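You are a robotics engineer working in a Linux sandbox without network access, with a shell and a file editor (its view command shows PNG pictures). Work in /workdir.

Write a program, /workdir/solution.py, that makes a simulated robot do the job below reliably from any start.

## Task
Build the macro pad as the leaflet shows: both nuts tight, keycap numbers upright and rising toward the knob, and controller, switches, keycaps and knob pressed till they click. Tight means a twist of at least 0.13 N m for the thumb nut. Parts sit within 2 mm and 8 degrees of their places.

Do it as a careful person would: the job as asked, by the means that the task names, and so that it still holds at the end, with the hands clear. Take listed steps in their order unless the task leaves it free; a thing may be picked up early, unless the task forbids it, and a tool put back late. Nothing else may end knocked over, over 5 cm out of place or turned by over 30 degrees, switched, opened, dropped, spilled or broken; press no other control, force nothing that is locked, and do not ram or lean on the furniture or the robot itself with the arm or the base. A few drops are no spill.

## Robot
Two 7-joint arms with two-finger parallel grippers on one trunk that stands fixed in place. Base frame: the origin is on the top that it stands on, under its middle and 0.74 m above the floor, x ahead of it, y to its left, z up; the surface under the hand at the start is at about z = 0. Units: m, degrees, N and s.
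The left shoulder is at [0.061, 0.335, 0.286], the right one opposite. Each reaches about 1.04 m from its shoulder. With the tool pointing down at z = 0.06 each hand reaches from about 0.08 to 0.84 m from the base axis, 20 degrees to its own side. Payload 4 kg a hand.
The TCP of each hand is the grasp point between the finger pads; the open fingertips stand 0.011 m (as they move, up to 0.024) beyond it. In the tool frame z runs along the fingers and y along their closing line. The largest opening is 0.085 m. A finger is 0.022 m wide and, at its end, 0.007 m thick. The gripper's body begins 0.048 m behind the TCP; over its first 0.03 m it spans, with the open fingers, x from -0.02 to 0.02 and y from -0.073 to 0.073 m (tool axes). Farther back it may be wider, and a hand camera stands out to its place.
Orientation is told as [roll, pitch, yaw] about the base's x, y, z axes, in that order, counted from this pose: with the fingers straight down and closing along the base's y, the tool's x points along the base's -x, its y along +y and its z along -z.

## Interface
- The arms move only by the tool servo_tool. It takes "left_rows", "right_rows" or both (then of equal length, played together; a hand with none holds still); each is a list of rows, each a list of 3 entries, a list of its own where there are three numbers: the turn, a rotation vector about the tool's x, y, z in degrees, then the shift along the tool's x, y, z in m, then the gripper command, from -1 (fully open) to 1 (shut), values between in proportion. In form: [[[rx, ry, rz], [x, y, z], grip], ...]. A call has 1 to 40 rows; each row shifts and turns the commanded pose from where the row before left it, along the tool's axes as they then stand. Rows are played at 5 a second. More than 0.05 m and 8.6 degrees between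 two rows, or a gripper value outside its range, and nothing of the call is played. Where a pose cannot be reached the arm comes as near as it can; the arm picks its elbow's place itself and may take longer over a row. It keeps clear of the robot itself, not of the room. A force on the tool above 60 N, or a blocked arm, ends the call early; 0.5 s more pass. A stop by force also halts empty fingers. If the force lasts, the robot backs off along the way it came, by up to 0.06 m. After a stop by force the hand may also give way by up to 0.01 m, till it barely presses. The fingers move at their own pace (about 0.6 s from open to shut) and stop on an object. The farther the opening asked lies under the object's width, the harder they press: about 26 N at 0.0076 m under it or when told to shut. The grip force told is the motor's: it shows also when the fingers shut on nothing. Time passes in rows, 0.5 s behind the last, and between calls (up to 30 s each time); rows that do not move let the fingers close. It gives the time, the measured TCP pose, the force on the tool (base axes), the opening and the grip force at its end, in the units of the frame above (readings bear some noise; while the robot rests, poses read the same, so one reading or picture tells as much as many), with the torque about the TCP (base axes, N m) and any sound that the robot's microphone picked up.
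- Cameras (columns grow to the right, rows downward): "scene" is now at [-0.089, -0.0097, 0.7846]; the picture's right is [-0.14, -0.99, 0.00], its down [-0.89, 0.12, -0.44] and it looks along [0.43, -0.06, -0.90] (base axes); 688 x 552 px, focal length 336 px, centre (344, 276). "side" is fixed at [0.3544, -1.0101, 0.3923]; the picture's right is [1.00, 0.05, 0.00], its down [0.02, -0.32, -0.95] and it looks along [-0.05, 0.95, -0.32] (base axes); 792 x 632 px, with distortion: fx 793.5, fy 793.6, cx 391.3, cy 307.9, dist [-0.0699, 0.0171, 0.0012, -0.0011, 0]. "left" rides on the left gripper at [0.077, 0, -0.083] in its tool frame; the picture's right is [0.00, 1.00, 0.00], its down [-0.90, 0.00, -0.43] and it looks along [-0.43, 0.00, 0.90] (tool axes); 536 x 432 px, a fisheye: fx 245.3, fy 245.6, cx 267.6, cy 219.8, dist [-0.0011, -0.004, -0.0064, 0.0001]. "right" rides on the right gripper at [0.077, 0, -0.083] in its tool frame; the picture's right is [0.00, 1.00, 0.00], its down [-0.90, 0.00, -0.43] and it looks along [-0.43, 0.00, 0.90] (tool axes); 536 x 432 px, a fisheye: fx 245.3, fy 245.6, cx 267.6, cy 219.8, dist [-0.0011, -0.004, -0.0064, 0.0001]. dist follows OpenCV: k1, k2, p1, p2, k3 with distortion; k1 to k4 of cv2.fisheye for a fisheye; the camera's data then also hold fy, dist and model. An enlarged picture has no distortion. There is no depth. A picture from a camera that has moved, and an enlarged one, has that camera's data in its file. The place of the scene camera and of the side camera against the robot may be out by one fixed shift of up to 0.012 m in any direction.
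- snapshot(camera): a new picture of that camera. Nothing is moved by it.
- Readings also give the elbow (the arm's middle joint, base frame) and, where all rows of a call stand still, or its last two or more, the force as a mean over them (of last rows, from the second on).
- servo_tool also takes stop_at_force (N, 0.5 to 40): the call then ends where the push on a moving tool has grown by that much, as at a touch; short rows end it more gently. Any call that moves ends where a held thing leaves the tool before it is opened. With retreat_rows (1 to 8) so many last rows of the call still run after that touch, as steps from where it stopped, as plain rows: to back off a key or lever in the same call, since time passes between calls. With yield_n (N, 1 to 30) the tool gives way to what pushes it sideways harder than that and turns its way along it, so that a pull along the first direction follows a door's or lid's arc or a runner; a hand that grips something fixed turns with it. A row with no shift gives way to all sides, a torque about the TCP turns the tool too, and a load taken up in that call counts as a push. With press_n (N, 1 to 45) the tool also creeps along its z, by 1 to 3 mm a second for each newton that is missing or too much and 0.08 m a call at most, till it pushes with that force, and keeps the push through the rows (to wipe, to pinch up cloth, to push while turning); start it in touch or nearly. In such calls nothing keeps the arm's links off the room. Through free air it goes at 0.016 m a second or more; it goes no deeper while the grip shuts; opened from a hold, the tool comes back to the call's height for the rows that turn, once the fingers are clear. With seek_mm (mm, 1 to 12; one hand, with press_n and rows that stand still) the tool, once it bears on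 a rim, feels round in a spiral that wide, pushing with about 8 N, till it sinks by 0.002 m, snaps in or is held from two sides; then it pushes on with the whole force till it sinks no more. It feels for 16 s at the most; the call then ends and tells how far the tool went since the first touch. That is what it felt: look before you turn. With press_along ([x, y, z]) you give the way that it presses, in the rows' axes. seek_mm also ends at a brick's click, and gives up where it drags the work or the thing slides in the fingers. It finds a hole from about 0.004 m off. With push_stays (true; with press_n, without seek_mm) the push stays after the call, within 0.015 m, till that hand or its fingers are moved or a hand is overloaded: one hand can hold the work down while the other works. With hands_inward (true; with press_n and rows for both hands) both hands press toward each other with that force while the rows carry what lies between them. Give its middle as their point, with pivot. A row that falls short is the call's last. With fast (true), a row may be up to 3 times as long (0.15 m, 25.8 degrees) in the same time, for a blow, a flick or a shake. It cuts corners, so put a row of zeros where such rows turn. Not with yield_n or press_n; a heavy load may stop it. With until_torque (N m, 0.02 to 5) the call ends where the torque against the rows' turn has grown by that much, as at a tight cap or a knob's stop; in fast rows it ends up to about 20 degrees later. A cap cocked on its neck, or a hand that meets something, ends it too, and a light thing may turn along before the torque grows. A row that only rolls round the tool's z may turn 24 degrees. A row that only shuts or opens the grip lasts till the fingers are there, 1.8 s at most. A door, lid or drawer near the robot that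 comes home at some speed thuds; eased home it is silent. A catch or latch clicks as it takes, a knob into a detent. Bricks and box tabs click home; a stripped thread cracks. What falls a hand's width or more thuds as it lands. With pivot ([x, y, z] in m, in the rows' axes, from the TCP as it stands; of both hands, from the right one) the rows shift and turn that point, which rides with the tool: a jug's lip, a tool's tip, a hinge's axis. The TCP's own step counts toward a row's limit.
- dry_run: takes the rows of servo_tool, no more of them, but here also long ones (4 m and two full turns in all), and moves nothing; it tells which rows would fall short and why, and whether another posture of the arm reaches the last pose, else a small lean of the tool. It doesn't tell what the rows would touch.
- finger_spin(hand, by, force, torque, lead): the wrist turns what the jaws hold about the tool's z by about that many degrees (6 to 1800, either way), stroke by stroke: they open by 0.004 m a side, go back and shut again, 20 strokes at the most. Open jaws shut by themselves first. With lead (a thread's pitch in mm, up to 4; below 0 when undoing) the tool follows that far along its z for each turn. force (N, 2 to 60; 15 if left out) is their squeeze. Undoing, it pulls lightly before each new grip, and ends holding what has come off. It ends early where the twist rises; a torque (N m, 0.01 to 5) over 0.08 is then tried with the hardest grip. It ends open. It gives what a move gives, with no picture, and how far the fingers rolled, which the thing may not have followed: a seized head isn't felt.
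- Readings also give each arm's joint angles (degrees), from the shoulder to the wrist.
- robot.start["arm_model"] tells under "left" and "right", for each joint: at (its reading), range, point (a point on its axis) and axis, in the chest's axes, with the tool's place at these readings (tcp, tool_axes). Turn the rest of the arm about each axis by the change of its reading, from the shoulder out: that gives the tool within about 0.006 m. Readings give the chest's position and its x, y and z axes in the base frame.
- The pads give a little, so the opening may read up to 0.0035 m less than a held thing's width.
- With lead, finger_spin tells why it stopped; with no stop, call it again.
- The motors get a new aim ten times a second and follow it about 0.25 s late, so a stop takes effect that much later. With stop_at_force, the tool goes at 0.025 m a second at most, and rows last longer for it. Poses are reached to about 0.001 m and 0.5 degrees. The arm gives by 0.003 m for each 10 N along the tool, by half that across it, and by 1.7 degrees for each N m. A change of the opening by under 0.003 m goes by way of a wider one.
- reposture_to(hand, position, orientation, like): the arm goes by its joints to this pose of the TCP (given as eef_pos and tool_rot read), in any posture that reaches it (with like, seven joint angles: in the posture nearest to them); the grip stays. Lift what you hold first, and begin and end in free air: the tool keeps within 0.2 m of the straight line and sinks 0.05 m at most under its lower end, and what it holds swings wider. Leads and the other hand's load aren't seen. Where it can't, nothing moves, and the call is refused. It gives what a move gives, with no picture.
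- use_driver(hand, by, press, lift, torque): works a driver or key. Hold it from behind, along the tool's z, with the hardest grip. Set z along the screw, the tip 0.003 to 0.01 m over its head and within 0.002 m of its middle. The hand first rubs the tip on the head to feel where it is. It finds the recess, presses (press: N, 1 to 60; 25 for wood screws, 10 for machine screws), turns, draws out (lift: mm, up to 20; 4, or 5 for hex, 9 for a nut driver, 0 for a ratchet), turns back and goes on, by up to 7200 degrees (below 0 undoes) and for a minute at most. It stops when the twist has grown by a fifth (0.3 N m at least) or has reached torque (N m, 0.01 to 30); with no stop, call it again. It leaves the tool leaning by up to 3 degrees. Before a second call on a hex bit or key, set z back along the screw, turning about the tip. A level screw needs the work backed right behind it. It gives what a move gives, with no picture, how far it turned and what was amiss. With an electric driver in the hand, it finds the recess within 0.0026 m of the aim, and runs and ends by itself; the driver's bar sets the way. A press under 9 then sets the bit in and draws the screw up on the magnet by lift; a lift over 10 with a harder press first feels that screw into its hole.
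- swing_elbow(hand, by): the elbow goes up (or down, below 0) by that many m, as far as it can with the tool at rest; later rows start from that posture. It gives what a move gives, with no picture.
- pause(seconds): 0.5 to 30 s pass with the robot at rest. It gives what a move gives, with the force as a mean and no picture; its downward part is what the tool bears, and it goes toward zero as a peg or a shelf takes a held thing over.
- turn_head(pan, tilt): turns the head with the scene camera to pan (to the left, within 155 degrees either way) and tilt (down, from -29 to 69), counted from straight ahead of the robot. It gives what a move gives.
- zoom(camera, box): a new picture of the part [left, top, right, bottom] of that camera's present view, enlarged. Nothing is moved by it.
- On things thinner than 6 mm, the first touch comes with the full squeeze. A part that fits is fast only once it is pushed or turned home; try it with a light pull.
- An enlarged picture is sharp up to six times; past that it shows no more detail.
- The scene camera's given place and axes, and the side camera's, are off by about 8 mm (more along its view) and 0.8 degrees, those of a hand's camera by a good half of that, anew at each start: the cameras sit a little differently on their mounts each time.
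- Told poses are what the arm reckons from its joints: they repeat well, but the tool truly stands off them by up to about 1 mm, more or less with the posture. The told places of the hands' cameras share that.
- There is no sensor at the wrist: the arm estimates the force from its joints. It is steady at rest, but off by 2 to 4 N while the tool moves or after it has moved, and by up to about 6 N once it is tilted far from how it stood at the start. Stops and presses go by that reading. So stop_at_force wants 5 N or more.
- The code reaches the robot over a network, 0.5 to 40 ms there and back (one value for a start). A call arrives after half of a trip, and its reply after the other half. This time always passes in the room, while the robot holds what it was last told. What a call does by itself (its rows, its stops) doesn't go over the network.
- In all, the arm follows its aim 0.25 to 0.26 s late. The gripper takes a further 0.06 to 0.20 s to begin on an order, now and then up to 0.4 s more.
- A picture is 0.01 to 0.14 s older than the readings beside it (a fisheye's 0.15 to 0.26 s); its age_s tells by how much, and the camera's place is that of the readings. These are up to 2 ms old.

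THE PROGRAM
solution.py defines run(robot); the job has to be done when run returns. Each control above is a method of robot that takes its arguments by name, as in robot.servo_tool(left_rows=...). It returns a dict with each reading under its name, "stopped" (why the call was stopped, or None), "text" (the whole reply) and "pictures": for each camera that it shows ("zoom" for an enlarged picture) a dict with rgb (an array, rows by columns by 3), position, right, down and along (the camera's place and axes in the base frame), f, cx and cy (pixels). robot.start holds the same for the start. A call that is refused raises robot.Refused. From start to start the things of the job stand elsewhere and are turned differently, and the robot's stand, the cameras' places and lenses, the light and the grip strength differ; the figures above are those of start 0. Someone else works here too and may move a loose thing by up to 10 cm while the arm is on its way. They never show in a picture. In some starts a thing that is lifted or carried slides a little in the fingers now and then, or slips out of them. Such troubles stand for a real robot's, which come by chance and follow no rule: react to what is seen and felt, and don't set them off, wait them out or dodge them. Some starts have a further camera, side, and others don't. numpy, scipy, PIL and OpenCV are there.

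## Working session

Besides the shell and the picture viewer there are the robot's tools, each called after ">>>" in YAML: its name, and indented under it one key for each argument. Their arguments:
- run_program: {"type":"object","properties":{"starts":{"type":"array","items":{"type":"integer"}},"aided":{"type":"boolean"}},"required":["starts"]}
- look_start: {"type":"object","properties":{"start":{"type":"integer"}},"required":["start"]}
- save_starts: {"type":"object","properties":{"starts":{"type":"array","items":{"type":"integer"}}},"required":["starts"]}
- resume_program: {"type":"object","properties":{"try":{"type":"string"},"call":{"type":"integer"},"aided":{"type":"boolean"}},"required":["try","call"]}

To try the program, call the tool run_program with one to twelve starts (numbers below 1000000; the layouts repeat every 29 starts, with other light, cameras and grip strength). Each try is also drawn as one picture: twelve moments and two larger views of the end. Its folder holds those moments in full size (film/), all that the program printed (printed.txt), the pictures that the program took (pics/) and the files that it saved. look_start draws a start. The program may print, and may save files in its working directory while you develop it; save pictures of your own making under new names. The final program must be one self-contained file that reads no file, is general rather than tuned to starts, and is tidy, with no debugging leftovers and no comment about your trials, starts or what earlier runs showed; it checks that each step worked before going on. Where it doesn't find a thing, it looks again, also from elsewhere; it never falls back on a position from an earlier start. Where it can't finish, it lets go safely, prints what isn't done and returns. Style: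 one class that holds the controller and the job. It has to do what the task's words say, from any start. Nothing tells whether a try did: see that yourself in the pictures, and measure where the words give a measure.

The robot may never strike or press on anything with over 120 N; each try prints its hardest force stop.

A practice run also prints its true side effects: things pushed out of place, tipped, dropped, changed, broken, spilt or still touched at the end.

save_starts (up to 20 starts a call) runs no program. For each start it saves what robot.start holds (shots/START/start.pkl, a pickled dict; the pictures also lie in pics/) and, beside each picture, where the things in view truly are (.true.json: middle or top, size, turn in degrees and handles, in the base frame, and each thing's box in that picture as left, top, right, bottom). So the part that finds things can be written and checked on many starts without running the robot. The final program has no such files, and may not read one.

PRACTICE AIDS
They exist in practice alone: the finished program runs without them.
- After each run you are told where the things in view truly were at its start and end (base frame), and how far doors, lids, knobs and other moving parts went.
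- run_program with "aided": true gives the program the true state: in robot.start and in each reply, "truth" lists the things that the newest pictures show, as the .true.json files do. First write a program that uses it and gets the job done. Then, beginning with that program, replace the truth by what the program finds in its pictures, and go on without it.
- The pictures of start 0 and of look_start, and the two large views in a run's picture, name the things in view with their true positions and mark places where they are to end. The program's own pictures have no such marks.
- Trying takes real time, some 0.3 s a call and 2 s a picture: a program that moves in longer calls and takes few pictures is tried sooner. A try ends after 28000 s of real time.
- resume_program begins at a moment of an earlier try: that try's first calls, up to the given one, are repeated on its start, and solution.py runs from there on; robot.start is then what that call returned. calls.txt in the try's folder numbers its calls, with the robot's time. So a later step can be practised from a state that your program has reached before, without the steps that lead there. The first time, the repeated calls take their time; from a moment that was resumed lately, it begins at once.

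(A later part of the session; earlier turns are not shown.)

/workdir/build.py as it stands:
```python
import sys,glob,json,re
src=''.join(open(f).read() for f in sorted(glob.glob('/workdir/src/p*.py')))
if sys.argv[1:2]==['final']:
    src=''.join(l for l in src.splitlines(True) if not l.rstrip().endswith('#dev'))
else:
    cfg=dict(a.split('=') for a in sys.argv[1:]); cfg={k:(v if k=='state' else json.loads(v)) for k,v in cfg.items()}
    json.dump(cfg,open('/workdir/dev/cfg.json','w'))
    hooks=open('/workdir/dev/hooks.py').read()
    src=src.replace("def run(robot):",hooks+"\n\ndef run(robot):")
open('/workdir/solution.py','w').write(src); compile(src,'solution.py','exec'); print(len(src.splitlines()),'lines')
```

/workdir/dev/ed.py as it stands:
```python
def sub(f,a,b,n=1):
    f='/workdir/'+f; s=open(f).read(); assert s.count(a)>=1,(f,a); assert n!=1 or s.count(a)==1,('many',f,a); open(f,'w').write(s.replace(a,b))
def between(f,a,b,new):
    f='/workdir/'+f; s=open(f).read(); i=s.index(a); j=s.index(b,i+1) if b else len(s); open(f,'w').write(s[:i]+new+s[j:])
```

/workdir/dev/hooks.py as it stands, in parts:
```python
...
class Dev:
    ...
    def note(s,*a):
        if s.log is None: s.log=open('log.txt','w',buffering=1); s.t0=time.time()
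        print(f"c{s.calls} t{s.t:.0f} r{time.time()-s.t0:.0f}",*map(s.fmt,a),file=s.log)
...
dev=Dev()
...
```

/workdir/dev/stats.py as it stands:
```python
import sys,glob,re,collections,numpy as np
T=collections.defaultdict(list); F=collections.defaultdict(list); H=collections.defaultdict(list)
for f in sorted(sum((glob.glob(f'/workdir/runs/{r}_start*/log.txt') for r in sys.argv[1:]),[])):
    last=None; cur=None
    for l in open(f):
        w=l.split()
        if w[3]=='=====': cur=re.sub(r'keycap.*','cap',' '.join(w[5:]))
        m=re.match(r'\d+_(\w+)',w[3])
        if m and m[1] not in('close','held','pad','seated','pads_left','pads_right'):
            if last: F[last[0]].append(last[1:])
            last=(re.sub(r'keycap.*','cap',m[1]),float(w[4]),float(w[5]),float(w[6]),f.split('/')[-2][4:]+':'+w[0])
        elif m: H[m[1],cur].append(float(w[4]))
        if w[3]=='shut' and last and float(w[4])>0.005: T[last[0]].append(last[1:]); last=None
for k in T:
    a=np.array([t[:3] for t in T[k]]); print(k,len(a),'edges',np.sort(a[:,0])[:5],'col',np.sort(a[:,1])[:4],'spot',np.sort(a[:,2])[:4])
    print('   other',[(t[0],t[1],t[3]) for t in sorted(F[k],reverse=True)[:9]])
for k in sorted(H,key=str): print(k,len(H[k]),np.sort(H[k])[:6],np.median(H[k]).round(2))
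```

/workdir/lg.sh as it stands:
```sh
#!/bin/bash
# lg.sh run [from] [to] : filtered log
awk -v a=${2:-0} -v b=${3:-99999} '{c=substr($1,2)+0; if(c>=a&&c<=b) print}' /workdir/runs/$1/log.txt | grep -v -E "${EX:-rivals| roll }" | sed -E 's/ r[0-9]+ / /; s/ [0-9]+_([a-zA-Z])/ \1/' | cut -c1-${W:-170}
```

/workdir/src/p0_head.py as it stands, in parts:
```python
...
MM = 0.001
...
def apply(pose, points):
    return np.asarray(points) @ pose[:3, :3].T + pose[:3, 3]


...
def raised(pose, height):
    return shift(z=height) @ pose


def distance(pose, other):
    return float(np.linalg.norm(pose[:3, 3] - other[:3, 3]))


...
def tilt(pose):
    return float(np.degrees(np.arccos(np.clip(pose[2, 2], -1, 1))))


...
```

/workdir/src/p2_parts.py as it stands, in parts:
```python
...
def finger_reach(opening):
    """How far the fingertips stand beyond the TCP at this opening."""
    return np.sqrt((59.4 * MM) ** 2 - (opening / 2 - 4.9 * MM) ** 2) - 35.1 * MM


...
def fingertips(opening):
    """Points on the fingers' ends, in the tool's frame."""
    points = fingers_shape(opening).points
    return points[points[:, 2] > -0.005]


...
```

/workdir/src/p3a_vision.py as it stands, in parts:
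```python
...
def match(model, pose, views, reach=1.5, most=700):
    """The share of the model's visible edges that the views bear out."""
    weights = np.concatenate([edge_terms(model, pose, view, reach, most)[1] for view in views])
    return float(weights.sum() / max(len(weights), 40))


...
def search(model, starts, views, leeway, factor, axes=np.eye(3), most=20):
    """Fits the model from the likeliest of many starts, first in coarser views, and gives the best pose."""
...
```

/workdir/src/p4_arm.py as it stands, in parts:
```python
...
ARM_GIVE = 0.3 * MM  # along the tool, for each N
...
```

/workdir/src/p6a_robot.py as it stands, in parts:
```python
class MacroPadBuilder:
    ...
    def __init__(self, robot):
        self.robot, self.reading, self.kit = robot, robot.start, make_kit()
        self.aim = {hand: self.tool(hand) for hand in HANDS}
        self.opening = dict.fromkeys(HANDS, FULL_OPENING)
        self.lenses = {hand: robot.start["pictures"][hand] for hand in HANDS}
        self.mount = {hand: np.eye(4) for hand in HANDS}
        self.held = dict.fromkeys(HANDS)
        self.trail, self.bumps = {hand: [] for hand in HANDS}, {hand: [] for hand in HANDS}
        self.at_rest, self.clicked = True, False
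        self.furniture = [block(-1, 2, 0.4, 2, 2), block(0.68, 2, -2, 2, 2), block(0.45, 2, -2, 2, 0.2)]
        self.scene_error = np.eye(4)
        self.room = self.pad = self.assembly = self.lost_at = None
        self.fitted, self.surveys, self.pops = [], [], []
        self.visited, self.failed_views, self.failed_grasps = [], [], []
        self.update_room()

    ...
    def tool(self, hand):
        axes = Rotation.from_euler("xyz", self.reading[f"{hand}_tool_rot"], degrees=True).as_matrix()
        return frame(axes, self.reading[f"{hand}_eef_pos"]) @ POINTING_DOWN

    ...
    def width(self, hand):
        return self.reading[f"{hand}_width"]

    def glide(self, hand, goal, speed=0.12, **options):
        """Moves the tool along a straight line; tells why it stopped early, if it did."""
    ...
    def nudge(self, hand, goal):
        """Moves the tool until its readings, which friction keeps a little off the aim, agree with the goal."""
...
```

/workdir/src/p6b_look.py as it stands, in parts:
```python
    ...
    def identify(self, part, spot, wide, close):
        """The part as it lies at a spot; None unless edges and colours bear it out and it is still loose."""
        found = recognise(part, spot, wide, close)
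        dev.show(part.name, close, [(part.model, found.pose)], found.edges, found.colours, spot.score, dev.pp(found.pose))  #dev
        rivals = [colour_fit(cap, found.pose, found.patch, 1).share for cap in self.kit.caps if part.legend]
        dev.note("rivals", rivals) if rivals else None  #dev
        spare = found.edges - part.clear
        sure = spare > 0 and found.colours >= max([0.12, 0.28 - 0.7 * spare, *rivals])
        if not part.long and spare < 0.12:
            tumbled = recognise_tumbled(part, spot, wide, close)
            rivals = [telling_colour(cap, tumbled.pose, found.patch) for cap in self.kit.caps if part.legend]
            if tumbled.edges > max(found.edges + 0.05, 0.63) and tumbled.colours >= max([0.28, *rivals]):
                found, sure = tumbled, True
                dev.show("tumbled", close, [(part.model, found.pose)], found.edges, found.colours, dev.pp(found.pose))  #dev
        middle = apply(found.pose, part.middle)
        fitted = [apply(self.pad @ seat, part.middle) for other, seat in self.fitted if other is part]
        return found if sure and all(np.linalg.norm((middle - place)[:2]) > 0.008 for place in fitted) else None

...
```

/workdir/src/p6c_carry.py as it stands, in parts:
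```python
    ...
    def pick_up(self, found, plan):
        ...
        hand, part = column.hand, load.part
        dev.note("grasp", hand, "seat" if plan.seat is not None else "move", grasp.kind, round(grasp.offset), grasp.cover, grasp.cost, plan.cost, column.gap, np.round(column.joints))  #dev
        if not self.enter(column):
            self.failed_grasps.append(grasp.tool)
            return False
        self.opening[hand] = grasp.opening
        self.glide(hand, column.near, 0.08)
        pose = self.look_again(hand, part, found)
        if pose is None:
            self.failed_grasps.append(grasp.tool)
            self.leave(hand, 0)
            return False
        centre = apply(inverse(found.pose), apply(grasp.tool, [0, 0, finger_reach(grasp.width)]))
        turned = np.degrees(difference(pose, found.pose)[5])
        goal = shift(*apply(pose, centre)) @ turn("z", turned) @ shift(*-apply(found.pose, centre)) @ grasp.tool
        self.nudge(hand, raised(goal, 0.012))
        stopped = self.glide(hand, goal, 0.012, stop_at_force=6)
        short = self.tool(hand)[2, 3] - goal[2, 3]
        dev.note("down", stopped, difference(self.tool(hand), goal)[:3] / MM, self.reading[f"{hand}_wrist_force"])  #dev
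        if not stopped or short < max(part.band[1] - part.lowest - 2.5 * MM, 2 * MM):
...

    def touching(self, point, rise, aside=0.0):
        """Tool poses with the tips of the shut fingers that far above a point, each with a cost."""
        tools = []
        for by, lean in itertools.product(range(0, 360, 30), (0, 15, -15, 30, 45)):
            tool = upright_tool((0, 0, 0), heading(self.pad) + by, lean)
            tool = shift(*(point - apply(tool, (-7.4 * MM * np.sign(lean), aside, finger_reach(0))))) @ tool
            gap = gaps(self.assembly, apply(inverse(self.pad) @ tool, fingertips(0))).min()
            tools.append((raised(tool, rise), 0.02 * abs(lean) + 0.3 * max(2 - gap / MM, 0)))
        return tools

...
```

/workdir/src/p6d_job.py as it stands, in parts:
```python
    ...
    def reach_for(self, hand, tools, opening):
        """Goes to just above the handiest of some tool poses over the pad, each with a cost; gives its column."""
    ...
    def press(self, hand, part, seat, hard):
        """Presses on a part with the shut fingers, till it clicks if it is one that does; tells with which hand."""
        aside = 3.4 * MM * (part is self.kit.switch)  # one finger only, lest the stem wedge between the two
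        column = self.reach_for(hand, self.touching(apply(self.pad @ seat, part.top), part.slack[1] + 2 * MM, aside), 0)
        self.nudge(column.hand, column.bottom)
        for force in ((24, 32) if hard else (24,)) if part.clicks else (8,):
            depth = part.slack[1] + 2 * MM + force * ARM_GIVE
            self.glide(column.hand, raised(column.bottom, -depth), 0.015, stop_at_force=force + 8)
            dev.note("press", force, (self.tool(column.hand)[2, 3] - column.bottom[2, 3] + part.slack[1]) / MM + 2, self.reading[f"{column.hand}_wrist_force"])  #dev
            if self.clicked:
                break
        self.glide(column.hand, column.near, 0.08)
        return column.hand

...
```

View /tmp/m.png

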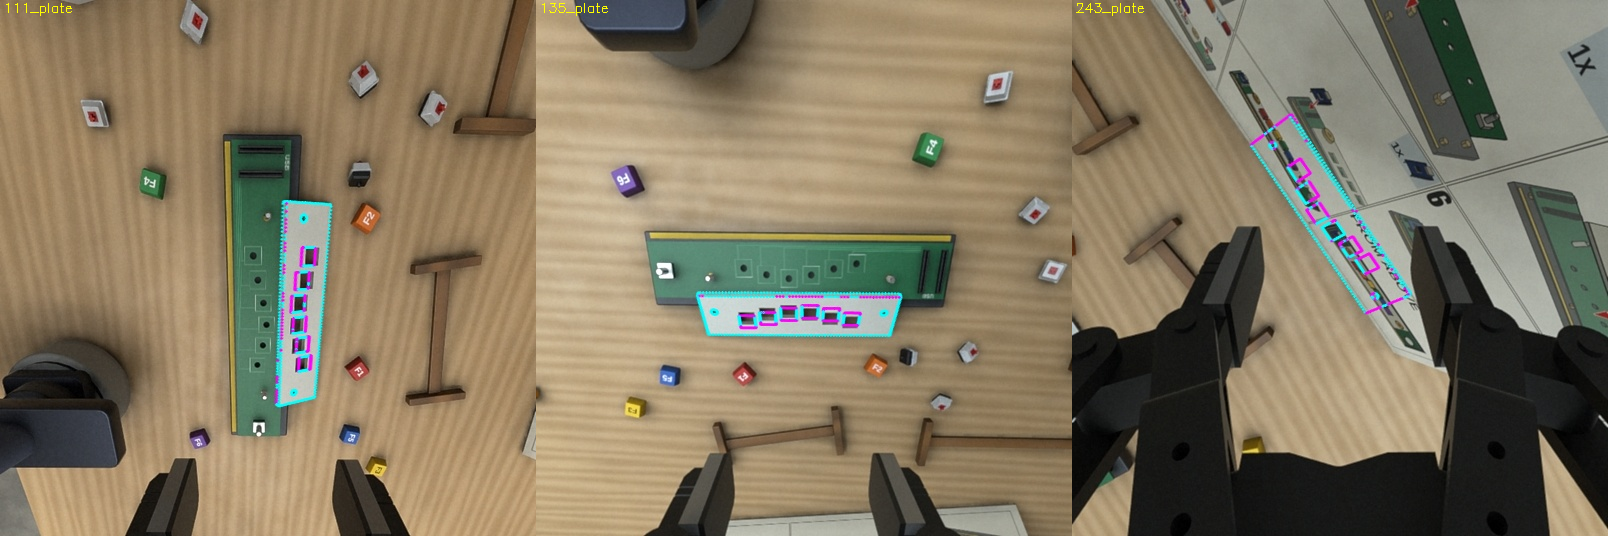

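```bash
cd /workdir; cat > dev/audit.py <<'EOF'
import sys,glob,re
for f in sorted(sum((glob.glob(f'/workdir/runs/{r}_start*/log.txt') for r in sys.argv[1:]),[]),key=lambda f:int(re.search(r'start(\d+)',f)[1])):
    out=[]; cur=None
    for l in open(f):
        w=l.split()
        if w[3]=='=====':
            if cur: out.append(cur); cur['c1']=int(w[0][1:])
            cur=dict(i=int(w[4]),c0=int(w[0][1:]),snap=0,pop=0,slip=0,grasp=0,fl='',h=None)
        if not cur: continue
        cur['snap']+='snap' in l and 'heard' in l; cur['pop']+='pop' in l and 'heard' in l; cur['slip']+='left the tool' in l; cur['grasp']+=w[3]=='grasp'
        for k,c in(('drag ','D'),('obstructed','O'),('_tumbled','T'),('no path','P'),('passed its limit','F'),('blocked','B')):
            if k in l and c not in cur['fl']: cur['fl']+=c
        if w[3]=='off': cur['h']=float(w[6].rstrip(']'))
    s=[]
    for c in out:
        t=''
        if c['i']>3 and not c['snap']: t+='NOSNAP'
        if c['pop']: t+='pop'
        if c['slip']: t+='slip%d'%c['slip']
        if c['grasp']>1: t+='g%d'%c['grasp']
        if c['h'] is None or c['h']>1.3: t+='h%s'%c['h']
        t+=c['fl']
        if t: s.append(f"{c['i']}@{c['c0']}:{t}")
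    print(f.split('/')[-2],'real',w[2],'n',len(out),' '.join(s))
EOF
python3 dev/audit.py 039; sed -i "s/'pads_right'):/'pads_right','tumbled'):/" dev/stats.py; python3 dev/stats.py 039 | cut -c1-250
```

```text
039_start8 real r2795 n 18 3@255:slip1g3 5@500:slip1g3 12@844:slip1g3
039_start9 real r4048 n 18 2@102:g3P 5@455:slip2g4 6@573:pop 7@641:pop 9@756:pop 10@825:popg7D 11@1148:h1.39 13@1226:h1.8
039_start10 real r3056 n 18 3@248:g2 5@450:slip3g6 6@594:pop 11@847:slip1g2 16@1121:h1.4 17@1164:g2
039_start15 real r2828 n 18 5@556:g2 7@659:h1.5 8@768:h1.39 9@821:h1.69
039_start17 real r3354 n 18 5@480:g2 6@548:g3h1.34P 9@732:pop 10@822:popg2 11@917:h1.71 17@1187:P
039_start18 real r3051 n 18 8@842:g2 11@1005:h1.36 14@1122:slip1g3h1.39 16@1268:h1.32
039_start58 real r2672 n 18 0@21:g2 3@280:g2 10@760:pop
039_start61 real r2784 n 18 2@102:g2 3@274:g2 9@717:g2 12@862:g2
039_start69 real r3060 n 18 8@573:g2 10@680:pop 11@744:slip1g4
039_start70 real r1172 n 1 0@21:g2
039_start71 real r2796 n 18 6@493:g4P 9@665:g2 10@726:g2 11@818:slip1g2h1.62
039_start72 real r2713 n 18 12@755:g4 13@855:h1.36T
board 14 edges [0.805 0.807 0.808 0.821 0.822] col [0.505 0.509 0.545 0.592] spot [0.476 0.554 0.574 0.621]
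   other []
plate 12 edges [0.946 0.957 0.962 0.974 0.974] col [0.588 0.609 0.613 0.618] spot [0.676 0.681 0.687 0.69 ]
   other [(0.652, 0.629, 'start70:c111'), (0.645, 0.653, 'start70:c135'), (0.629, 0.644, 'start70:c237'), (0.615, 0.631, 'start70:c291'), (0.607, 0.433, 'start70:c327'), (0.492, 0.387, 'start70:c259'), (0.477, 0.348, 'start70:c274'), (0.475, 0.41, 's
nut 28 edges [0.658 0.675 0.71  0.715 0.718] col [0.348 0.412 0.429 0.446] spot [0.507 0.597 0.601 0.645]
   other [(0.803, 0.5, 'start9:c106'), (0.793, 0.533, 'start9:c113'), (0.457, 0.537, 'start58:c140'), (0.438, 0.764, 'start61:c278'), (0.432, 0.616, 'start9:c272'), (0.421, 0.631, 'start17:c243'), (0.409, 0.536, 'start71:c108'), (0.39, 0.588, 'start1
controller 11 edges [0.748 0.769 0.785 0.789 0.824] col [0.561 0.626 0.642 0.664] spot [0.601 0.625 0.66  0.669]
   other [(0.494, 0.418, 'start18:c677'), (0.489, 0.223, 'start58:c464'), (0.482, 0.219, 'start58:c463'), (0.475, 0.247, 'start72:c403'), (0.472, 0.231, 'start72:c402'), (0.461, 0.232, 'start71:c399'), (0.458, 0.239, 'start69:c407'), (0.457, 0.46, 's
switch 85 edges [0.602 0.619 0.622 0.625 0.634] col [0.43  0.475 0.536 0.536] spot [0.572 0.606 0.617 0.624]
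   other [(0.781, 0.654, 'start71:c498'), (0.731, 0.636, 'start17:c553'), (0.718, 0.568, 'start15:c565'), (0.715, 0.708, 'start71:c509'), (0.693, 0.728, 'start9:c1055'), (0.624, 0.717, 'start10:c461'), (0.594, 0.445, 'start9:c884'), (0.554, 0.442, 's
cap 77 edges [0.695 0.727 0.735 0.739 0.755] col [0.307 0.376 0.384 0.391] spot [0.393 0.442 0.459 0.461]
   other [(0.877, 0.621, 'start72:c984'), (0.823, 0.475, 'start69:c878'), (0.82, 0.295, 'start72:c777'), (0.819, 0.294, 'start72:c759')]
knob 12 edges [0.585 0.615 0.639 0.686 0.726] col [0.556 0.557 0.604 0.612] spot [0.756 0.764 0.775 0.857]
   other [(0.482, 0.339, 'start17:c1198'), (0.249, 0.464, 'start17:c1199'), (0.239, 0.667, 'start17:c1200'), (0.225, 0.281, 'start17:c1223'), (0.224, 0.4, 'start17:c1224'), (0.214, 0.447, 'start17:c1229'), (0.212, 0.481, 'start17:c1225'), (0.198, 0.1
('close', 'board') 14 [0.824 0.837 0.868 0.88  0.881 0.887] 0.9
('close', 'cap') 79 [0.618 0.619 0.638 0.664 0.675 0.678] 0.74
('close', 'controller') 11 [0.773 0.8   0.82  0.821 0.822 0.829] 0.83
('close', 'knob') 12 [0.662 0.665 0.683 0.702 0.729 0.735] 0.74
('close', 'nut') 28 [0.685 0.696 0.709 0.712 0.749 0.764] 0.83
('close', 'plate') 12 [0.965 0.97  0.975 0.976 0.977 0.978] 0.98
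('close', 'switch') 93 [0.088 0.104 0.111 0.289 0.291 0.33 ] 0.69
('held', 'board') 61 [0.713 0.731 0.748 0.75  0.76  0.763] 0.82
('held', 'cap') 283 [0.688 0.697 0.72  0.722 0.731 0.732] 0.83
('held', 'controller') 44 [0.647 0.682 0.703 0.705 0.706 0.708] 0.75
('held', 'knob') 52 [0.625 0.65  0.677 0.685 0.694 0.704] 0.76
('held', 'nut') 93 [0.624 0.661 0.665 0.665 0.67  0.691] 0.77
('held', 'plate') 56 [0.844 0.863 0.871 0.873 0.881 0.885] 0.93
('held', 'switch') 297 [0.513 0.579 0.588 0.588 0.594 0.602] 0.72
('pad', 'board') 25 [0.811 0.821 0.824 0.843 0.844 0.846] 0.87
('pad', 'cap') 147 [0.46  0.534 0.537 0.546 0.553 0.555] 0.65
('pad', 'controller') 22 [0.556 0.562 0.566 0.58  0.603 0.616] 0.68
('pad', 'knob') 25 [0.57  0.571 0.585 0.594 0.6   0.602] 0.64
('pad', 'nut') 601 [0.542 0.553 0.569 0.571 0.576 0.579] 0.75
('pad', 'plate') 23 [0.726 0.727 0.729 0.73  0.74  0.746] 0.77
('pad', 'switch') 159 [0.363 0.408 0.518 0.534 0.536 0.544] 0.69
('pads_left', None) 12 [0.81  0.811 0.839 0.849 0.855 0.857] 0.86
('pads_right', None) 12 [0.816 0.818 0.83  0.835 0.866 0.882] 0.88
('seated', 'board') 13 [0.77  0.773 0.788 0.79  0.796 0.804] 0.81
('seated', 'cap') 77 [0.4   0.484 0.715 0.725 0.742 0.756] 0.81
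('seated', 'controller') 11 [0.68  0.698 0.712 0.755 0.769 0.771] 0.77
('seated', 'knob') 11 [0.743 0.781 0.802 0.832 0.839 0.84 ] 0.84
('seated', 'nut') 579 [0.651 0.655 0.664 0.667 0.67  0.676] 0.8
('seated', 'plate') 12 [0.462 0.907 0.915 0.922 0.922 0.923] 0.92
('seated', 'switch') 85 [0.497 0.502 0.506 0.518 0.52  0.521] 0.59
('tumbled', 'cap') 1 [0.749] 0.75
```

```bash
cd /workdir; EX="rivals| roll | via |seating| pad |held" ./lg.sh 039_start9 825 1148
```

```text
c825 t1172 ===== 10 switch
c830 t1181 switch 0.349 0.742 0.507 [387.5 448.3 31.6] yaw -175.3 tilt 137.4
c831 t1181 switch 0.340 0.796 0.528 [410.6 447.8 31.9] yaw 89.3 tilt 145.1
c832 t1181 switch 0.354 0.751 0.482 [387.6 448.5 30.4] yaw -175.5 tilt 138.7
c836 t1203 switch 0.414 0.116 0.615 [246.5 -68.9 8.1] yaw -79.9 tilt 28.5
c840 t1214 switch 0.403 0.534 0.413 [419.3 467.6 31.0] yaw -93.6 tilt 136.0
c841 t1214 switch 0.352 0.746 0.323 [396.4 453.2 31.5] yaw -80.2 tilt 139.2
c856 t1238 switch 0.283 0.544 0.894 [478.3 -183.3 32.1] yaw -22.0 tilt 109.8
c857 t1238 switch 0.278 0.521 0.416 [540.6 -99.4 30.9] yaw -157.2 tilt 146.5
c858 t1238 switch 0.206 0.600 0.312 [528.4 -83.2 30.3] yaw 92.2 tilt 39.1
c862 t1260 switch 0.250 0.557 0.632 [380.1 -572.2 30.4] yaw 14.4 tilt 109.5
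c863 t1260 switch 0.302 0.575 0.561 [380.0 -605.7 9.6] yaw 2.9 tilt 144.4
c864 t1260 switch 0.335 0.647 0.624 [413.4 -572.4 9.6] yaw 86.2 tilt 145.3
c868 t1278 switch 0.272 0.570 0.623 [389.8 -562.0 18.7] yaw -0.6 tilt 136.5
c872 t1290 switch 0.267 0.541 0.590 [414.7 -607.8 9.4] yaw -5.6 tilt 135.4
c873 t1290 switch 0.531 0.547 0.451 [397.3 -589.4 12.5] yaw -91.9 tilt 142.4
c873 t1290 grasp right move (-182 -33) 2 0.486 6.330 9.865 0.037 [-41 32 29 136 86 -43 150]
c877 t1309 close 0.330 [404.1 -589.7 14.4] yaw -82.5 tilt 143.6
c884 t1320 switch 0.594 0.445 0.358 [395.3 -589.6 19.5] yaw -88.8 tilt 104.7
c884 t1320 grasp right move (1 55) 6 0.790 4.597 8.173 0.032 [-84 46 -0 140 81 -56 7]
c889 t1334 close 0.389 [391.5 -589.9 19.4] yaw -90.4 tilt 105.1
c897 t1345 switch 0.545 0.533 0.437 [397.4 -588.4 11.8] yaw -92.2 tilt 143.7
c897 t1345 grasp right move (30 55) 4 0.671 6.658 11.590 0.023 [-107 56 -37 111 -31 45 135]
c902 t1362 close 0.289 [397.0 -588.3 13.9] yaw -88.1 tilt 142.6
c910 t1372 switch 0.554 0.442 0.378 [397.6 -588.1 30.5] yaw -89.7 tilt 110.4
c913 t1383 drag [0.04 0 0] -0.013 (1.300 0.200 -0.600)
c914 t1385 dragged [0.04 -0.00 -0.03] (0.400 -0.800 1.500)
c920 t1389 switch 0.410 0.387 0.488 [400.8 -587.1 32.5] yaw 172.8 tilt 143.6
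c921 t1389 switch 0.237 0.365 0.300 [495.0 -588.4 18.4] yaw 171.3 tilt 132.9
c922 t1389 switch 0.252 0.113 0.390 [310.9 -584.6 29.9] yaw -28.8 tilt 68.6
c928 t1414 switch 0.120 0.647 0.293 [-63.8 619.7 8.9] yaw 1.1 tilt 132.2
c929 t1414 switch 0.188 0.654 0.348 [-56.4 636.9 29.3] yaw -94.6 tilt 29.0
c930 t1414 switch 0.095 0.684 0.339 [-58.9 663.7 7.8] yaw -90.7 tilt 105.6
c936 t1444 switch 0.175 0.670 0.292 [-55.7 -374.9 9.3] yaw 167.1 tilt 139.4
c937 t1444 switch 0.194 0.689 0.311 [-55.8 -338.1 9.3] yaw 166.8 tilt 139.2
c943 t1473 switch 0.083 0.698 0.334 [-67.9 648.4 30.5] yaw -90.7 tilt 134.4
c944 t1473 switch 0.082 0.691 0.338 [-64.8 685.7 8.8] yaw -89.0 tilt 135.5
c959 t1500 switch 0.281 0.548 0.896 [478.3 -183.1 32.0] yaw -22.7 tilt 109.7
c960 t1500 switch 0.288 0.534 0.426 [549.8 -90.8 9.6] yaw -157.4 tilt 145.8
c961 t1500 switch 0.235 0.538 0.319 [533.2 -76.3 18.9] yaw -86.8 tilt 131.2
c965 t1520 switch 0.305 0.563 0.567 [380.0 -605.7 9.6] yaw 3.0 tilt 144.6
c966 t1520 switch 0.253 0.550 0.618 [379.0 -572.7 9.4] yaw -84.0 tilt 138.6
c967 t1520 switch 0.335 0.631 0.614 [413.2 -572.5 9.7] yaw 86.4 tilt 145.5
c971 t1536 switch 0.254 0.655 0.628 [388.7 -569.2 9.0] yaw 14.5 tilt 137.4
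c975 t1549 switch 0.268 0.529 0.597 [414.2 -607.2 29.9] yaw -104.9 tilt 109.7
c976 t1549 switch 0.539 0.496 0.463 [396.7 -591.1 29.8] yaw -90.1 tilt 106.8
c976 t1549 grasp right move (-180 -15) 4 0.632 4.109 7.388 0.066 [-25 30 29 122 -53 33 -84]
c980 t1567 close 0.291 [391.2 -589.4 29.6] yaw -87.3 tilt 107.0
c987 t1576 switch 0.481 0.425 0.358 [396.8 -589.8 30.0] yaw 91.1 tilt 107.8
c988 t1576 switch 0.143 0.102 0.377 [300.7 -589.9 7.6] yaw -96.7 tilt 73.2
c989 t1576 switch 0.173 0.087 0.371 [297.6 -611.2 7.6] yaw -99.7 tilt 73.9
c994 t1608 switch 0.303 0.435 0.518 [388.8 439.7 27.4] yaw -104.2 tilt 73.7
c995 t1608 switch 0.277 0.802 0.505 [409.1 450.6 19.1] yaw 180.0 tilt 146.5
c996 t1608 switch 0.339 0.748 0.480 [387.7 448.3 30.7] yaw -175.3 tilt 137.4
c1000 t1628 switch 0.413 0.118 0.612 [246.2 -69.0 8.0] yaw -79.8 tilt 28.2
c1004 t1639 switch 0.451 0.557 0.408 [417.4 468.2 9.4] yaw -179.4 tilt 142.4
c1018 t1655 switch 0.287 0.548 0.890 [478.2 -183.1 32.3] yaw -23.1 tilt 109.5
c1019 t1655 switch 0.275 0.523 0.424 [540.8 -99.2 31.0] yaw -157.4 tilt 146.7
c1020 t1655 switch 0.202 0.523 0.302 [529.0 -94.1 31.3] yaw -98.7 tilt 133.7
c1024 t1674 switch 0.301 0.236 0.685 [385.4 -566.8 17.8] yaw 1.3 tilt 5.2
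c1025 t1674 switch 0.350 0.472 0.577 [398.2 -588.8 19.7] yaw -91.9 tilt 73.5
c1026 t1674 switch 0.335 0.596 0.641 [416.1 -566.6 18.8] yaw -2.5 tilt 138.8
c1030 t1687 switch 0.309 0.441 0.475 [383.4 -595.2 34.0] yaw 2.3 tilt 140.0
c1031 t1687 switch 0.348 0.465 0.493 [410.7 -596.0 31.6] yaw -1.5 tilt 142.6
c1032 t1687 switch 0.212 0.052 0.377 [302.5 -580.0 29.4] yaw -43.4 tilt 70.0
c1037 t1715 switch 0.322 0.594 0.496 [388.1 453.5 30.2] yaw 14.9 tilt 110.2
c1038 t1715 switch 0.345 0.672 0.551 [411.9 453.7 31.7] yaw 90.6 tilt 141.1
c1039 t1715 switch 0.410 0.588 0.440 [387.9 465.9 19.0] yaw 0.0 tilt 136.5
c1044 t1743 switch 0.241 -0.031 0.388 [312.0 -607.0 30.3] yaw -68.9 tilt 29.5
c1045 t1743 switch 0.232 0.483 0.368 [501.4 -585.2 7.9] yaw 2.8 tilt 111.1
c1046 t1743 switch 0.211 0.172 0.401 [284.4 -611.3 8.9] yaw 168.7 tilt 129.6
c1055 t1775 switch 0.693 0.728 0.777 [89.7 401.2 9.6] yaw 12.8 tilt 30.9
c1055 t1775 grasp left move (-77 45) 6 0.741 1.006 5.340 0.009 [-112 41 -23 129 5 58 160]
c1059 t1791 TEXT servo_tool (left hand out of reach, approached as far as the arm can: row 4 (row 4: the arm would meet the robot's body; short by 0.009 m and 0.0 degrees
c1061 t1792 close 0.111 [83.8 396.2 11.7] yaw 14.1 tilt 30.9
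c1069 t1808 switch 0.792 0.704 0.737 [16.6 417.1 8.4] yaw 12.9 tilt 31.1
c1069 t1808 grasp left move (-77 45) 6 0.741 1.110 5.491 0.007 [-136 48 -42 123 23 69 150]
c1076 t1828 close 0.693 [16.2 417.3 7.6] yaw 12.7 tilt 31.1
c1081 t1834 down None [-0.62 0.45 0.51] (-0.200 -0.300 -0.400)
c1082 t1835 shut 0.016 44.100 (-0.600 -0.100 -1.400)
c1100 t1860 switch 0.802 0.714 0.735 [349.9 12.3 8.7] yaw -61.2 tilt 31.2
c1100 t1860 grasp left seat (29 31) 2 0.780 0.245 1.262 0.017 [73 38 0 109 42 49 -135]
c1104 t1879 close 0.635 [348.2 13.0 8.2] yaw -61.3 tilt 31.4
c1106 t1883 down None [-0.01 0.45 -0.15] (0.500 -1.300 0.400)
c1107 t1884 shut 0.013 43.800 (-0.400 -2.400 2.000)
c1120 t1904 pad 0.706 [1.07 0.59 0.13] [290.4 122.7 -0.5] yaw -94.6 tilt 0.0
c1123 t1908 set in None [-0.17 0.16 2.09] (0.200 -2.200 -1.000)
c1125 t1909 off [0.41 0.60 2.85] 0.655 0.327
c1130 t1921 TEXT servo_tool (heard: snap)
c1130 t1921 press 24 -0.765 (-2.000 0.000 15.100)
c1131 t1922 TEXT servo_tool (heard: pop)
c1134 t1924 pad 0.705 [-0.01 -0.13 -0.01] [290.4 122.5 -0.6] yaw -94.6 tilt 0.1
c1134 t1924 seated 0.603 [0.0 -0.2 0.9] yaw -0.1 tilt 1.4
c1134 t1924 off [0.05 -0.15 0.90] 1.390 0.055
c1138 t1929 TEXT servo_tool (heard: snap)
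c1138 t1929 press 24 -0.648 (-1.200 -0.100 15.400)
c1142 t1933 pad 0.684 [0.01 -0.00 0.10] [290.4 122.5 -0.5] yaw -94.7 tilt 0.1
c1142 t1933 seated 0.588 [0.3 -0.0 0.9] yaw -0.5 tilt 1.1
c1142 t1933 off [0.34 -0.02 0.88] 1.076 0.491
c1146 t1937 press 24 -0.755 (-1.600 1.900 14.500)
c1148 t1939 ===== 11 keycap F1
```

```bash
cd /workdir; for r in 9 10 17 58 69; do echo == $r; grep -B3 -A4 "heard: .*pop" runs/039_start$r/log.txt | grep -v -E " via | pad " | sed -E 's/ r[0-9]+ / /; s/ t[0-9]+ / /' | cut -c1-110; done | head -90
```

```text
== 9
c609 off [0.26 -0.16 4.91] 0.090 0.140
c617 TEXT servo_tool (heard: snap)
c617 press 24 -0.642 (0.300 0.500 13.100)
c618 TEXT servo_tool (heard: pop)
c621 621_pad 0.786 [0.18 0.21 0.21] [289.6 123.2 -0.1] yaw -94.8 tilt 0.1
c621 621_seated 0.594 [0.3 -0.3 1.0] yaw 0.2 tilt 1.4
c621 off [0.31 -0.35 1.03] 1.448 0.208
c628 TEXT servo_tool (heard: snap)
--
c673 off [0.66 -0.05 4.04] 0.125 0.042
c681 TEXT servo_tool (heard: snap)
c681 press 24 -1.101 (0.400 -2.200 12.500)
c682 TEXT servo_tool (heard: pop)
c685 685_pad 0.702 [-0.07 0.29 -0.17] [289.0 123.4 -0.1] yaw -94.7 tilt 0.1
c685 685_seated 0.558 [0.4 -0.2 0.7] yaw -0.6 tilt 1.4
c685 off [0.37 -0.20 0.72] 1.387 0.560
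c692 TEXT servo_tool (heard: snap)
c692 press 24 -0.518 (-1.500 -0.600 12.600)
c693 TEXT servo_tool (heard: pop)
c696 696_pad 0.718 [0.08 -0.02 0.11] [289.1 123.4 0.0] yaw -94.7 tilt 0.1
c696 696_seated 0.556 [0.0 -0.2 0.5] yaw 0.0 tilt 1.7
c696 off [0.03 -0.22 0.48] 1.662 0.035
c701 TEXT servo_tool (heard: snap)
--
c794 off [-0.43 -0.10 3.01] 0.672 0.259
c799 TEXT servo_tool (heard: snap)
c799 press 24 -0.256 (-0.600 -1.600 14.600)
c800 TEXT servo_tool (heard: pop)
c803 803_pad 0.735 [0.02 -0.13 0.11] [289.4 121.6 -0.4] yaw -94.7 tilt 0.1
c803 803_seated 0.541 [-0.3 -0.1 1.4] yaw 0.1 tilt 0.5
c803 off [-0.30 -0.10 1.42] 0.472 0.087
c807 TEXT servo_tool (heard: snap)
--
c1125 off [0.41 0.60 2.85] 0.655 0.327
c1130 TEXT servo_tool (heard: snap)
c1130 press 24 -0.765 (-2.000 0.000 15.100)
c1131 TEXT servo_tool (heard: pop)
c1134 1134_pad 0.705 [-0.01 -0.13 -0.01] [290.4 122.5 -0.6] yaw -94.6 tilt 0.1
c1134 1134_seated 0.603 [0.0 -0.2 0.9] yaw -0.1 tilt 1.4
c1134 off [0.05 -0.15 0.90] 1.390 0.055
c1138 TEXT servo_tool (heard: snap)
== 10
c626 off [-0.41 0.14 2.79] 0.117 0.168
c631 TEXT servo_tool (heard: snap)
c631 press 24 -1.180 (-0.100 0.600 11.400)
c632 TEXT servo_tool (heard: pop)
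c635 635_pad 0.701 [0.25 0.03 -0.68] [182.8 -131.5 -0.4] yaw -26.2 tilt 0.3
c635 635_seated 0.581 [-0.4 0.2 0.9] yaw -0.4 tilt 1.3
c635 off [-0.38 0.19 0.90] 1.258 0.448
c639 TEXT servo_tool (heard: snap)
== 17
c774 off [-0.27 0.40 4.05] 0.365 0.026
c782 TEXT servo_tool (heard: snap)
c782 press 24 -3.554 (2.100 -1.700 7.100)
c783 TEXT servo_tool (heard: pop)
c786 786_pad 0.681 [0.42 0.13 0.27] [250.5 79.1 1.2] yaw -93.4 tilt 0.1
c786 786_seated 0.601 [-0.1 0.0 1.7] yaw 0.4 tilt 1.7
c786 off [-0.13 0.02 1.71] 1.711 0.372
c790 TEXT servo_tool (heard: snap)
c790 press 24 -3.658 (2.100 -2.100 6.300)
c791 TEXT servo_tool (heard: pop)
c794 794_pad 0.663 [-0.30 -0.01 0.13] [250.2 79.1 1.3] yaw -93.5 tilt 0.1
c794 794_seated 0.594 [0.2 0.2 2.1] yaw 1.1 tilt 1.5
c794 off [0.22 0.21 2.13] 1.473 1.120
c801 TEXT servo_tool (heard: snap)
c801 press 24 -3.278 (1.800 -1.600 7.100)
c802 TEXT servo_tool (heard: pop)
c805 805_pad 0.671 [0.07 0.05 -0.09] [250.3 79.2 1.2] yaw -93.5 tilt 0.1
c805 805_seated 0.632 [-0.1 0.2 1.7] yaw -0.2 tilt 1.8
c805 off [-0.12 0.17 1.73] 1.817 0.208
c809 TEXT servo_tool (heard: snap)
--
c882 off [0.37 -0.28 3.99] 0.759 0.047
c887 TEXT servo_tool (heard: snap)
c887 press 24 -1.177 (-0.200 2.300 13.900)
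c888 TEXT servo_tool (heard: pop)
c891 891_pad 0.635 [-0.08 0.02 0.18] [248.5 79.8 0.3] yaw -93.7 tilt 0.0
c891 891_seated 0.591 [0.1 0.2 0.8] yaw -0.4 tilt 0.2
c891 off [0.07 0.16 0.85] 0.245 0.422
c895 TEXT servo_tool (heard: snap)
--
c899 899_seated 0.588 [0.0 0.3 0.5] yaw -0.3 tilt 0.5
c899 off [0.03 0.25 0.52] 0.459 0.295
c903 press 24 -1.313 (-0.900 0.900 13.400)
c904 TEXT servo_tool (heard: pop)
c909 press 24 -1.417 (-3.200 0.800 13.100)
c915 TEXT servo_tool (heard: snap)
c915 press 24 -1.113 (-2.000 0.500 11.700)
c917 ===== 11 keycap F1
```

```bash
cd /workdir; cat > /tmp/s1.py <<'EOF'
import glob,re
T=[];F=[]
for f in sorted(sum((glob.glob(f'/workdir/runs/{r}_start*/log.txt') for r in ('029','037','038','039')),[])):
    last=None
    for l in open(f):
        w=l.split(); m=re.match(r'\d+_(\w+)',w[3])
        if m and m[1]=='switch':
            if last and last[0]>0.48: F.append(last)
            last=(float(w[4]),float(w[5]),float(w[-1]),f.split('/')[-2][:3]+':'+f.split('/')[-2][9:]+':'+w[0][1:],' '.join(w[7:10]))
        if m and m[1]=='close' and last and float(w[4])>0.5: T.append(last); last=None
print('true',len(T)); print([t[:4] for t in sorted(T)[:14]]); print('tilted',[t[:4] for t in sorted(T) if t[2]>60][:20])
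print('unconfirmed'); [print(t) for t in sorted(F) if t[0]<0.68]
EOF
python3 /tmp/s1.py; cat dev/exp.py | head -40; grep -c . dev/exp.py
```

```text
true 389
[(0.174, 0.412, 136.2, '038:119:1446'), (0.245, 0.655, 135.0, '038:92:2631'), (0.569, 0.692, 108.9, '038:74:709'), (0.594, 0.679, 108.0, '029:10:581'), (0.602, 0.537, 106.9, '039:9:487'), (0.602, 0.613, 74.9, '038:64:739'), (0.603, 0.464, 109.5, '037:64:529'), (0.603, 0.73, 30.0, '037:92:688'), (0.604, 0.533, 107.4, '038:118:1477'), (0.609, 0.585, 108.7, '037:106:779'), (0.609, 0.629, 29.9, '037:92:671'), (0.612, 0.698, 30.4, '029:8:560'), (0.615, 0.704, 31.6, '038:74:972'), (0.615, 0.787, 0.4, '038:116:1378')]
tilted [(0.174, 0.412, 136.2, '038:119:1446'), (0.245, 0.655, 135.0, '038:92:2631'), (0.569, 0.692, 108.9, '038:74:709'), (0.594, 0.679, 108.0, '029:10:581'), (0.602, 0.537, 106.9, '039:9:487'), (0.602, 0.613, 74.9, '038:64:739'), (0.603, 0.464, 109.5, '037:64:529'), (0.604, 0.533, 107.4, '038:118:1477'), (0.609, 0.585, 108.7, '037:106:779'), (0.616, 0.542, 88.2, '029:15:906'), (0.619, 0.675, 108.4, '039:8:525'), (0.623, 0.611, 135.3, '038:92:1436'), (0.625, 0.406, 109.4, '038:62:1036'), (0.634, 0.488, 109.0, '037:119:747'), (0.634, 0.656, 108.6, '029:8:882'), (0.639, 0.486, 108.9, '037:119:725'), (0.642, 0.506, 109.0, '037:119:703'), (0.647, 0.609, 109.6, '037:126:938'), (0.649, 0.492, 108.9, '037:119:769'), (0.651, 0.494, 109.0, '037:119:681')]
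unconfirmed
(0.481, 0.425, 107.8, '039:9:987', '[396.8 -589.8 30.0]')
(0.482, 0.556, 73.1, '037:100:705', '[363.5 161.6 8.0]')
(0.484, 0.518, 125.1, '038:119:1405', '[463.4 -119.7 18.4]')
(0.496, 0.593, 145.1, '039:72:631', '[351.2 -638.0 9.6]')
(0.497, 0.35, 76.5, '038:119:1069', '[458.7 -11.1 8.1]')
(0.507, 0.554, 138.7, '037:74:1057', '[390.2 -587.5 9.2]')
(0.519, 0.539, 138.8, '038:119:1140', '[349.0 -743.6 9.5]')
(0.531, 0.547, 142.4, '039:9:873', '[397.3 -589.4 12.5]')
(0.539, 0.496, 106.8, '039:9:976', '[396.7 -591.1 29.8]')
(0.545, 0.533, 143.7, '039:9:897', '[397.4 -588.4 11.8]')
(0.547, 0.512, 138.9, '029:17:943', '[349.2 -638.8 18.8]')
(0.548, 0.486, 131.3, '038:92:2057', '[387.3 -738.7 11.0]')
(0.554, 0.442, 110.4, '039:9:910', '[397.6 -588.1 30.5]')
(0.594, 0.445, 104.7, '039:9:884', '[395.3 -589.6 19.5]')
(0.631, 0.538, 108.5, '037:126:663', '[237.9 93.5 7.8]')
(0.666, 0.698, 30.0, '029:10:498', '[210.4 144.4 8.8]')
(0.668, 0.572, 30.4, '029:15:896', '[367.9 113.5 12.1]')
def exp1(b):
    hand='right'
    print(b.tool(hand)[:3,3],heading(b.tool(hand)),b.joints(hand), b.free_roll(hand))
    for way in (-5,5):
        r=b.robot.dry_run(right_rows=[[[0,0,way],[0,0,0],1.0]]*40); print(r['text'][:900]); print({k:v for k,v in r.items() if k not in('text','pictures')})
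    b.opening[hand]=0.026; b.glide(hand,b.aim[hand])
    for way in (-5,5):
        r=b.robot.dry_run(right_rows=[[[0,0,way],[0,0,0],0.39]]*40); print(r['text'][:900])
    for by in (-80,160):
        s=b.roll(hand,by); print(by,s,heading(b.tool(hand)),b.joints(hand),b.reading['right_wrist_force'],b.clearance(hand,b.joints(hand),b.tool(hand),0.026)); print(b.reading['text'][:400])
        b.call('snapshot',camera='side') if 'side' in b.robot.start['text'] else None
        dev.show('x',b.look(hand,np.array([0.07,0.0,0.1]),1.2),[])
    r=b.robot.finger_spin(hand=hand,by=360,lead=0.8,force=20,torque=0.2); print(r['text'][:1200])
    b.reading=r; print(heading(b.tool(hand)),b.joints(hand))
14
```

```bash
cd /workdir; cat > /tmp/e6.py <<'EOF'
exec(open('/workdir/dev/ed.py').read())
f='src/p6b_look.py'
sub(f,'''        spare = found.edges - part.clear
''','''        doubts = sum(distance(found.pose, pose) < 0.015 for pose in self.refuted)
        spare = found.edges - part.clear - 0.04 * (tilt(found.pose) > 60) - 0.06 * min(doubts, 2)
''')
sub('src/p6c_carry.py','''        if pose is None:
            self.failed_grasps.append(grasp.tool)
''','''        if pose is None:
            self.failed_grasps.append(grasp.tool)
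            self.refuted.append(found.pose)
''')
sub('src/p6a_robot.py','self.visited, self.failed_views, self.failed_grasps = [], [], []','self.visited, self.refuted, self.failed_views, self.failed_grasps = [], [], [], []')
sub('src/p6c_carry.py','''    def touching(self, point, rise, aside=0.0):
        """Tool poses with the tips of the shut fingers that far above a point, each with a cost."""''','''    def touching(self, point, rise, opening=0.0, aside=0.0):
        """Tool poses with the fingertips that far above a point, each with a cost."""''')
sub('src/p6c_carry.py','aside, finger_reach(0))))) @ tool','aside, finger_reach(opening))))) @ tool')
sub('src/p6c_carry.py','@ tool, fingertips(0))).min()','@ tool, fingertips(opening))).min()')
sub('src/p6d_job.py','part.slack[1] + 2 * MM, aside), 0)','part.slack[1] + 2 * MM, 0, aside), 0)')
EOF
python3 /tmp/e6.py
cat > dev/exp.py <<'EOF'
def exp1(b):
    sw=b.kit.switch; rng=np.random.default_rng(0); hand='right'; res={0:[],1:[],2:[]}
    for rep in range(4):
        for seat in sw.seats:
            off=rng.uniform(-1.3,1.3,2)*MM
            for mode in (0,1,2):
                if mode==0: top,op,aside=10.25,0,3.4*MM
                elif mode==1: top,op,aside=6.5,0.007,0
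                else: top,op,aside=10.25,0,4.5*MM
                tools=b.touching(apply(b.pad@seat,(off[0],off[1],top*MM)),5*MM,op,aside)
                column=b.reach_for(hand,tools,op); hand=column.hand
                b.nudge(hand,column.bottom); b.pops=[]; w=b.width(hand)
                b.glide(hand,raised(column.bottom,-(5*MM+24*ARM_GIVE)),0.015,stop_at_force=32)
                snap='snap' in b.reading['text']; z=(b.tool(hand)[2,3]-column.bottom[2,3])/MM+5; F=b.reading[f'{hand}_wrist_force'][2]; w2=b.width(hand)
                b.glide(hand,column.near,0.08)
                dev.note('EXP',mode,off/MM,round(tilt(column.bottom)),z,F,w/MM,w2/MM,'snap' if snap else '','POP' if b.pops else ''); res[mode].append(len(b.pops))
    print({k:(sum(v),len(v)) for k,v in res.items()})
    raise RuntimeError('done')
EOF
grep "===== 11" runs/039_start58/log.txt; ls runs/039_start58/state_* | tr '\n' ' '; sed -n 1,3p runs/039_start58/calls.txt
```

```text
c808 t1174 r2121 ===== 11 keycap F1
runs/039_start58/state_1011.pkl runs/039_start58/state_1051.pkl runs/039_start58/state_1093.pkl runs/039_start58/state_136.pkl runs/039_start58/state_21.pkl runs/039_start58/state_280.pkl runs/039_start58/state_457.pkl runs/039_start58/state_524.pkl runs/039_start58/state_573.pkl runs/039_start58/state_613.pkl runs/039_start58/state_654.pkl runs/039_start58/state_701.pkl runs/039_start58/state_760.pkl runs/039_start58/state_808.pkl runs/039_start58/state_848.pkl runs/039_start58/state_889.pkl runs/039_start58/state_92.pkl runs/039_start58/state_930.pkl runs/039_start58/state_973.pkl 1 3.4 s reposture_to
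2 4.8 s servo_tool
3 5.8 s pause
```

```bash
cd /workdir; python3 build.py state=/workdir/runs/039_start58/state_808.pkl exp=1 save=false
```

```text
2080 lines
```

>>> resume_program:
  try: "039_start58"
  call: 808

```text
start 58: the program ran to its end; ended at 1778 s after 536 calls; force stops 4, the hardest at 67 N; side effects: pad switch2 is still touched; picture: runs/040_start58/film.png
truly, at the start (base frame, m): macro pad base middle [0.133, -0.042, 0.017], turned -107.0 degrees; circuit board middle [0.299, -0.033, 0.018], turned 73.0 degrees; switch plate middle [0.359, -0.217, 0.014], turned -86.0 degrees; thumb nut middle [0.386, -0.333, 0.006], turned 161.0 degrees; thumb nut middle [0.488, -0.302, 0.006], turned -116.0 degrees; blue controller middle [0.43, 0.23, 0.006], turned 130.0 degrees; key switch middle [0.247, 0.158, 0.008], turned 179.0 degrees; key switch middle [0.056, 0.197, 0.008], turned -34.0 degrees; key switch middle [0.548, 0.287, 0.008], turned 10.0 degrees; key switch middle [0.229, 0.236, 0.02], turned 126.0 degrees; key switch middle [0.179, 0.16, 0.008], turned -19.0 degrees; key switch middle [0.219, 0.118, 0.008], turned 138.0 degrees; red keycap middle [0.287, -0.187, 0.006], turned -81.0 degrees; orange keycap middle [0.211, -0.36, 0.006], turned -110.0 degrees; yellow keycap middle [0.227, -0.217, 0.006], turned -123.0 degrees; green keycap middle [0.355, -0.106, 0.006], turned 79.0 degrees
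truly, at the end (base frame, m): macro pad base middle [0.135, -0.041, 0.017], turned -109.0 degrees; circuit board middle [0.135, -0.042, 0.029], turned -109.0 degrees; switch plate middle [0.135, -0.042, 0.022], turned -109.0 degrees; thumb nut middle [0.164, 0.029, 0.03], turned -151.0 degrees; thumb nut middle [0.115, -0.115, 0.03], turned -135.0 degrees; blue controller middle [0.172, 0.064, 0.026], turned -109.0 degrees; key switch middle [0.145, 0.007, 0.029], turned -19.0 degrees; key switch middle [0.137, -0.053, 0.025], turned -19.0 degrees; key switch middle [0.415, -0.326, 0.634], turned 114.0 degrees; key switch middle [0.229, 0.236, 0.02], turned 126.0 degrees; key switch middle [0.243, 0.006, 0.008], turned -156.0 degrees; key switch middle [0.14, -0.034, 0.03], turned 67.0 degrees; red keycap middle [0.287, -0.187, 0.006], turned -81.0 degrees; orange keycap middle [0.211, -0.36, 0.006], turned -110.0 degrees; yellow keycap middle [0.227, -0.217, 0.006], turned -123.0 degrees; green keycap middle [0.355, -0.106, 0.006], turned 79.0 degrees
{0: (0, 24), 1: (8, 24), 2: (2, 24)}
Cannot go on: done.
Not fitted: keycap F1, keycap F2, keycap F3, keycap F4, keycap F5, keycap F6, knob.
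```

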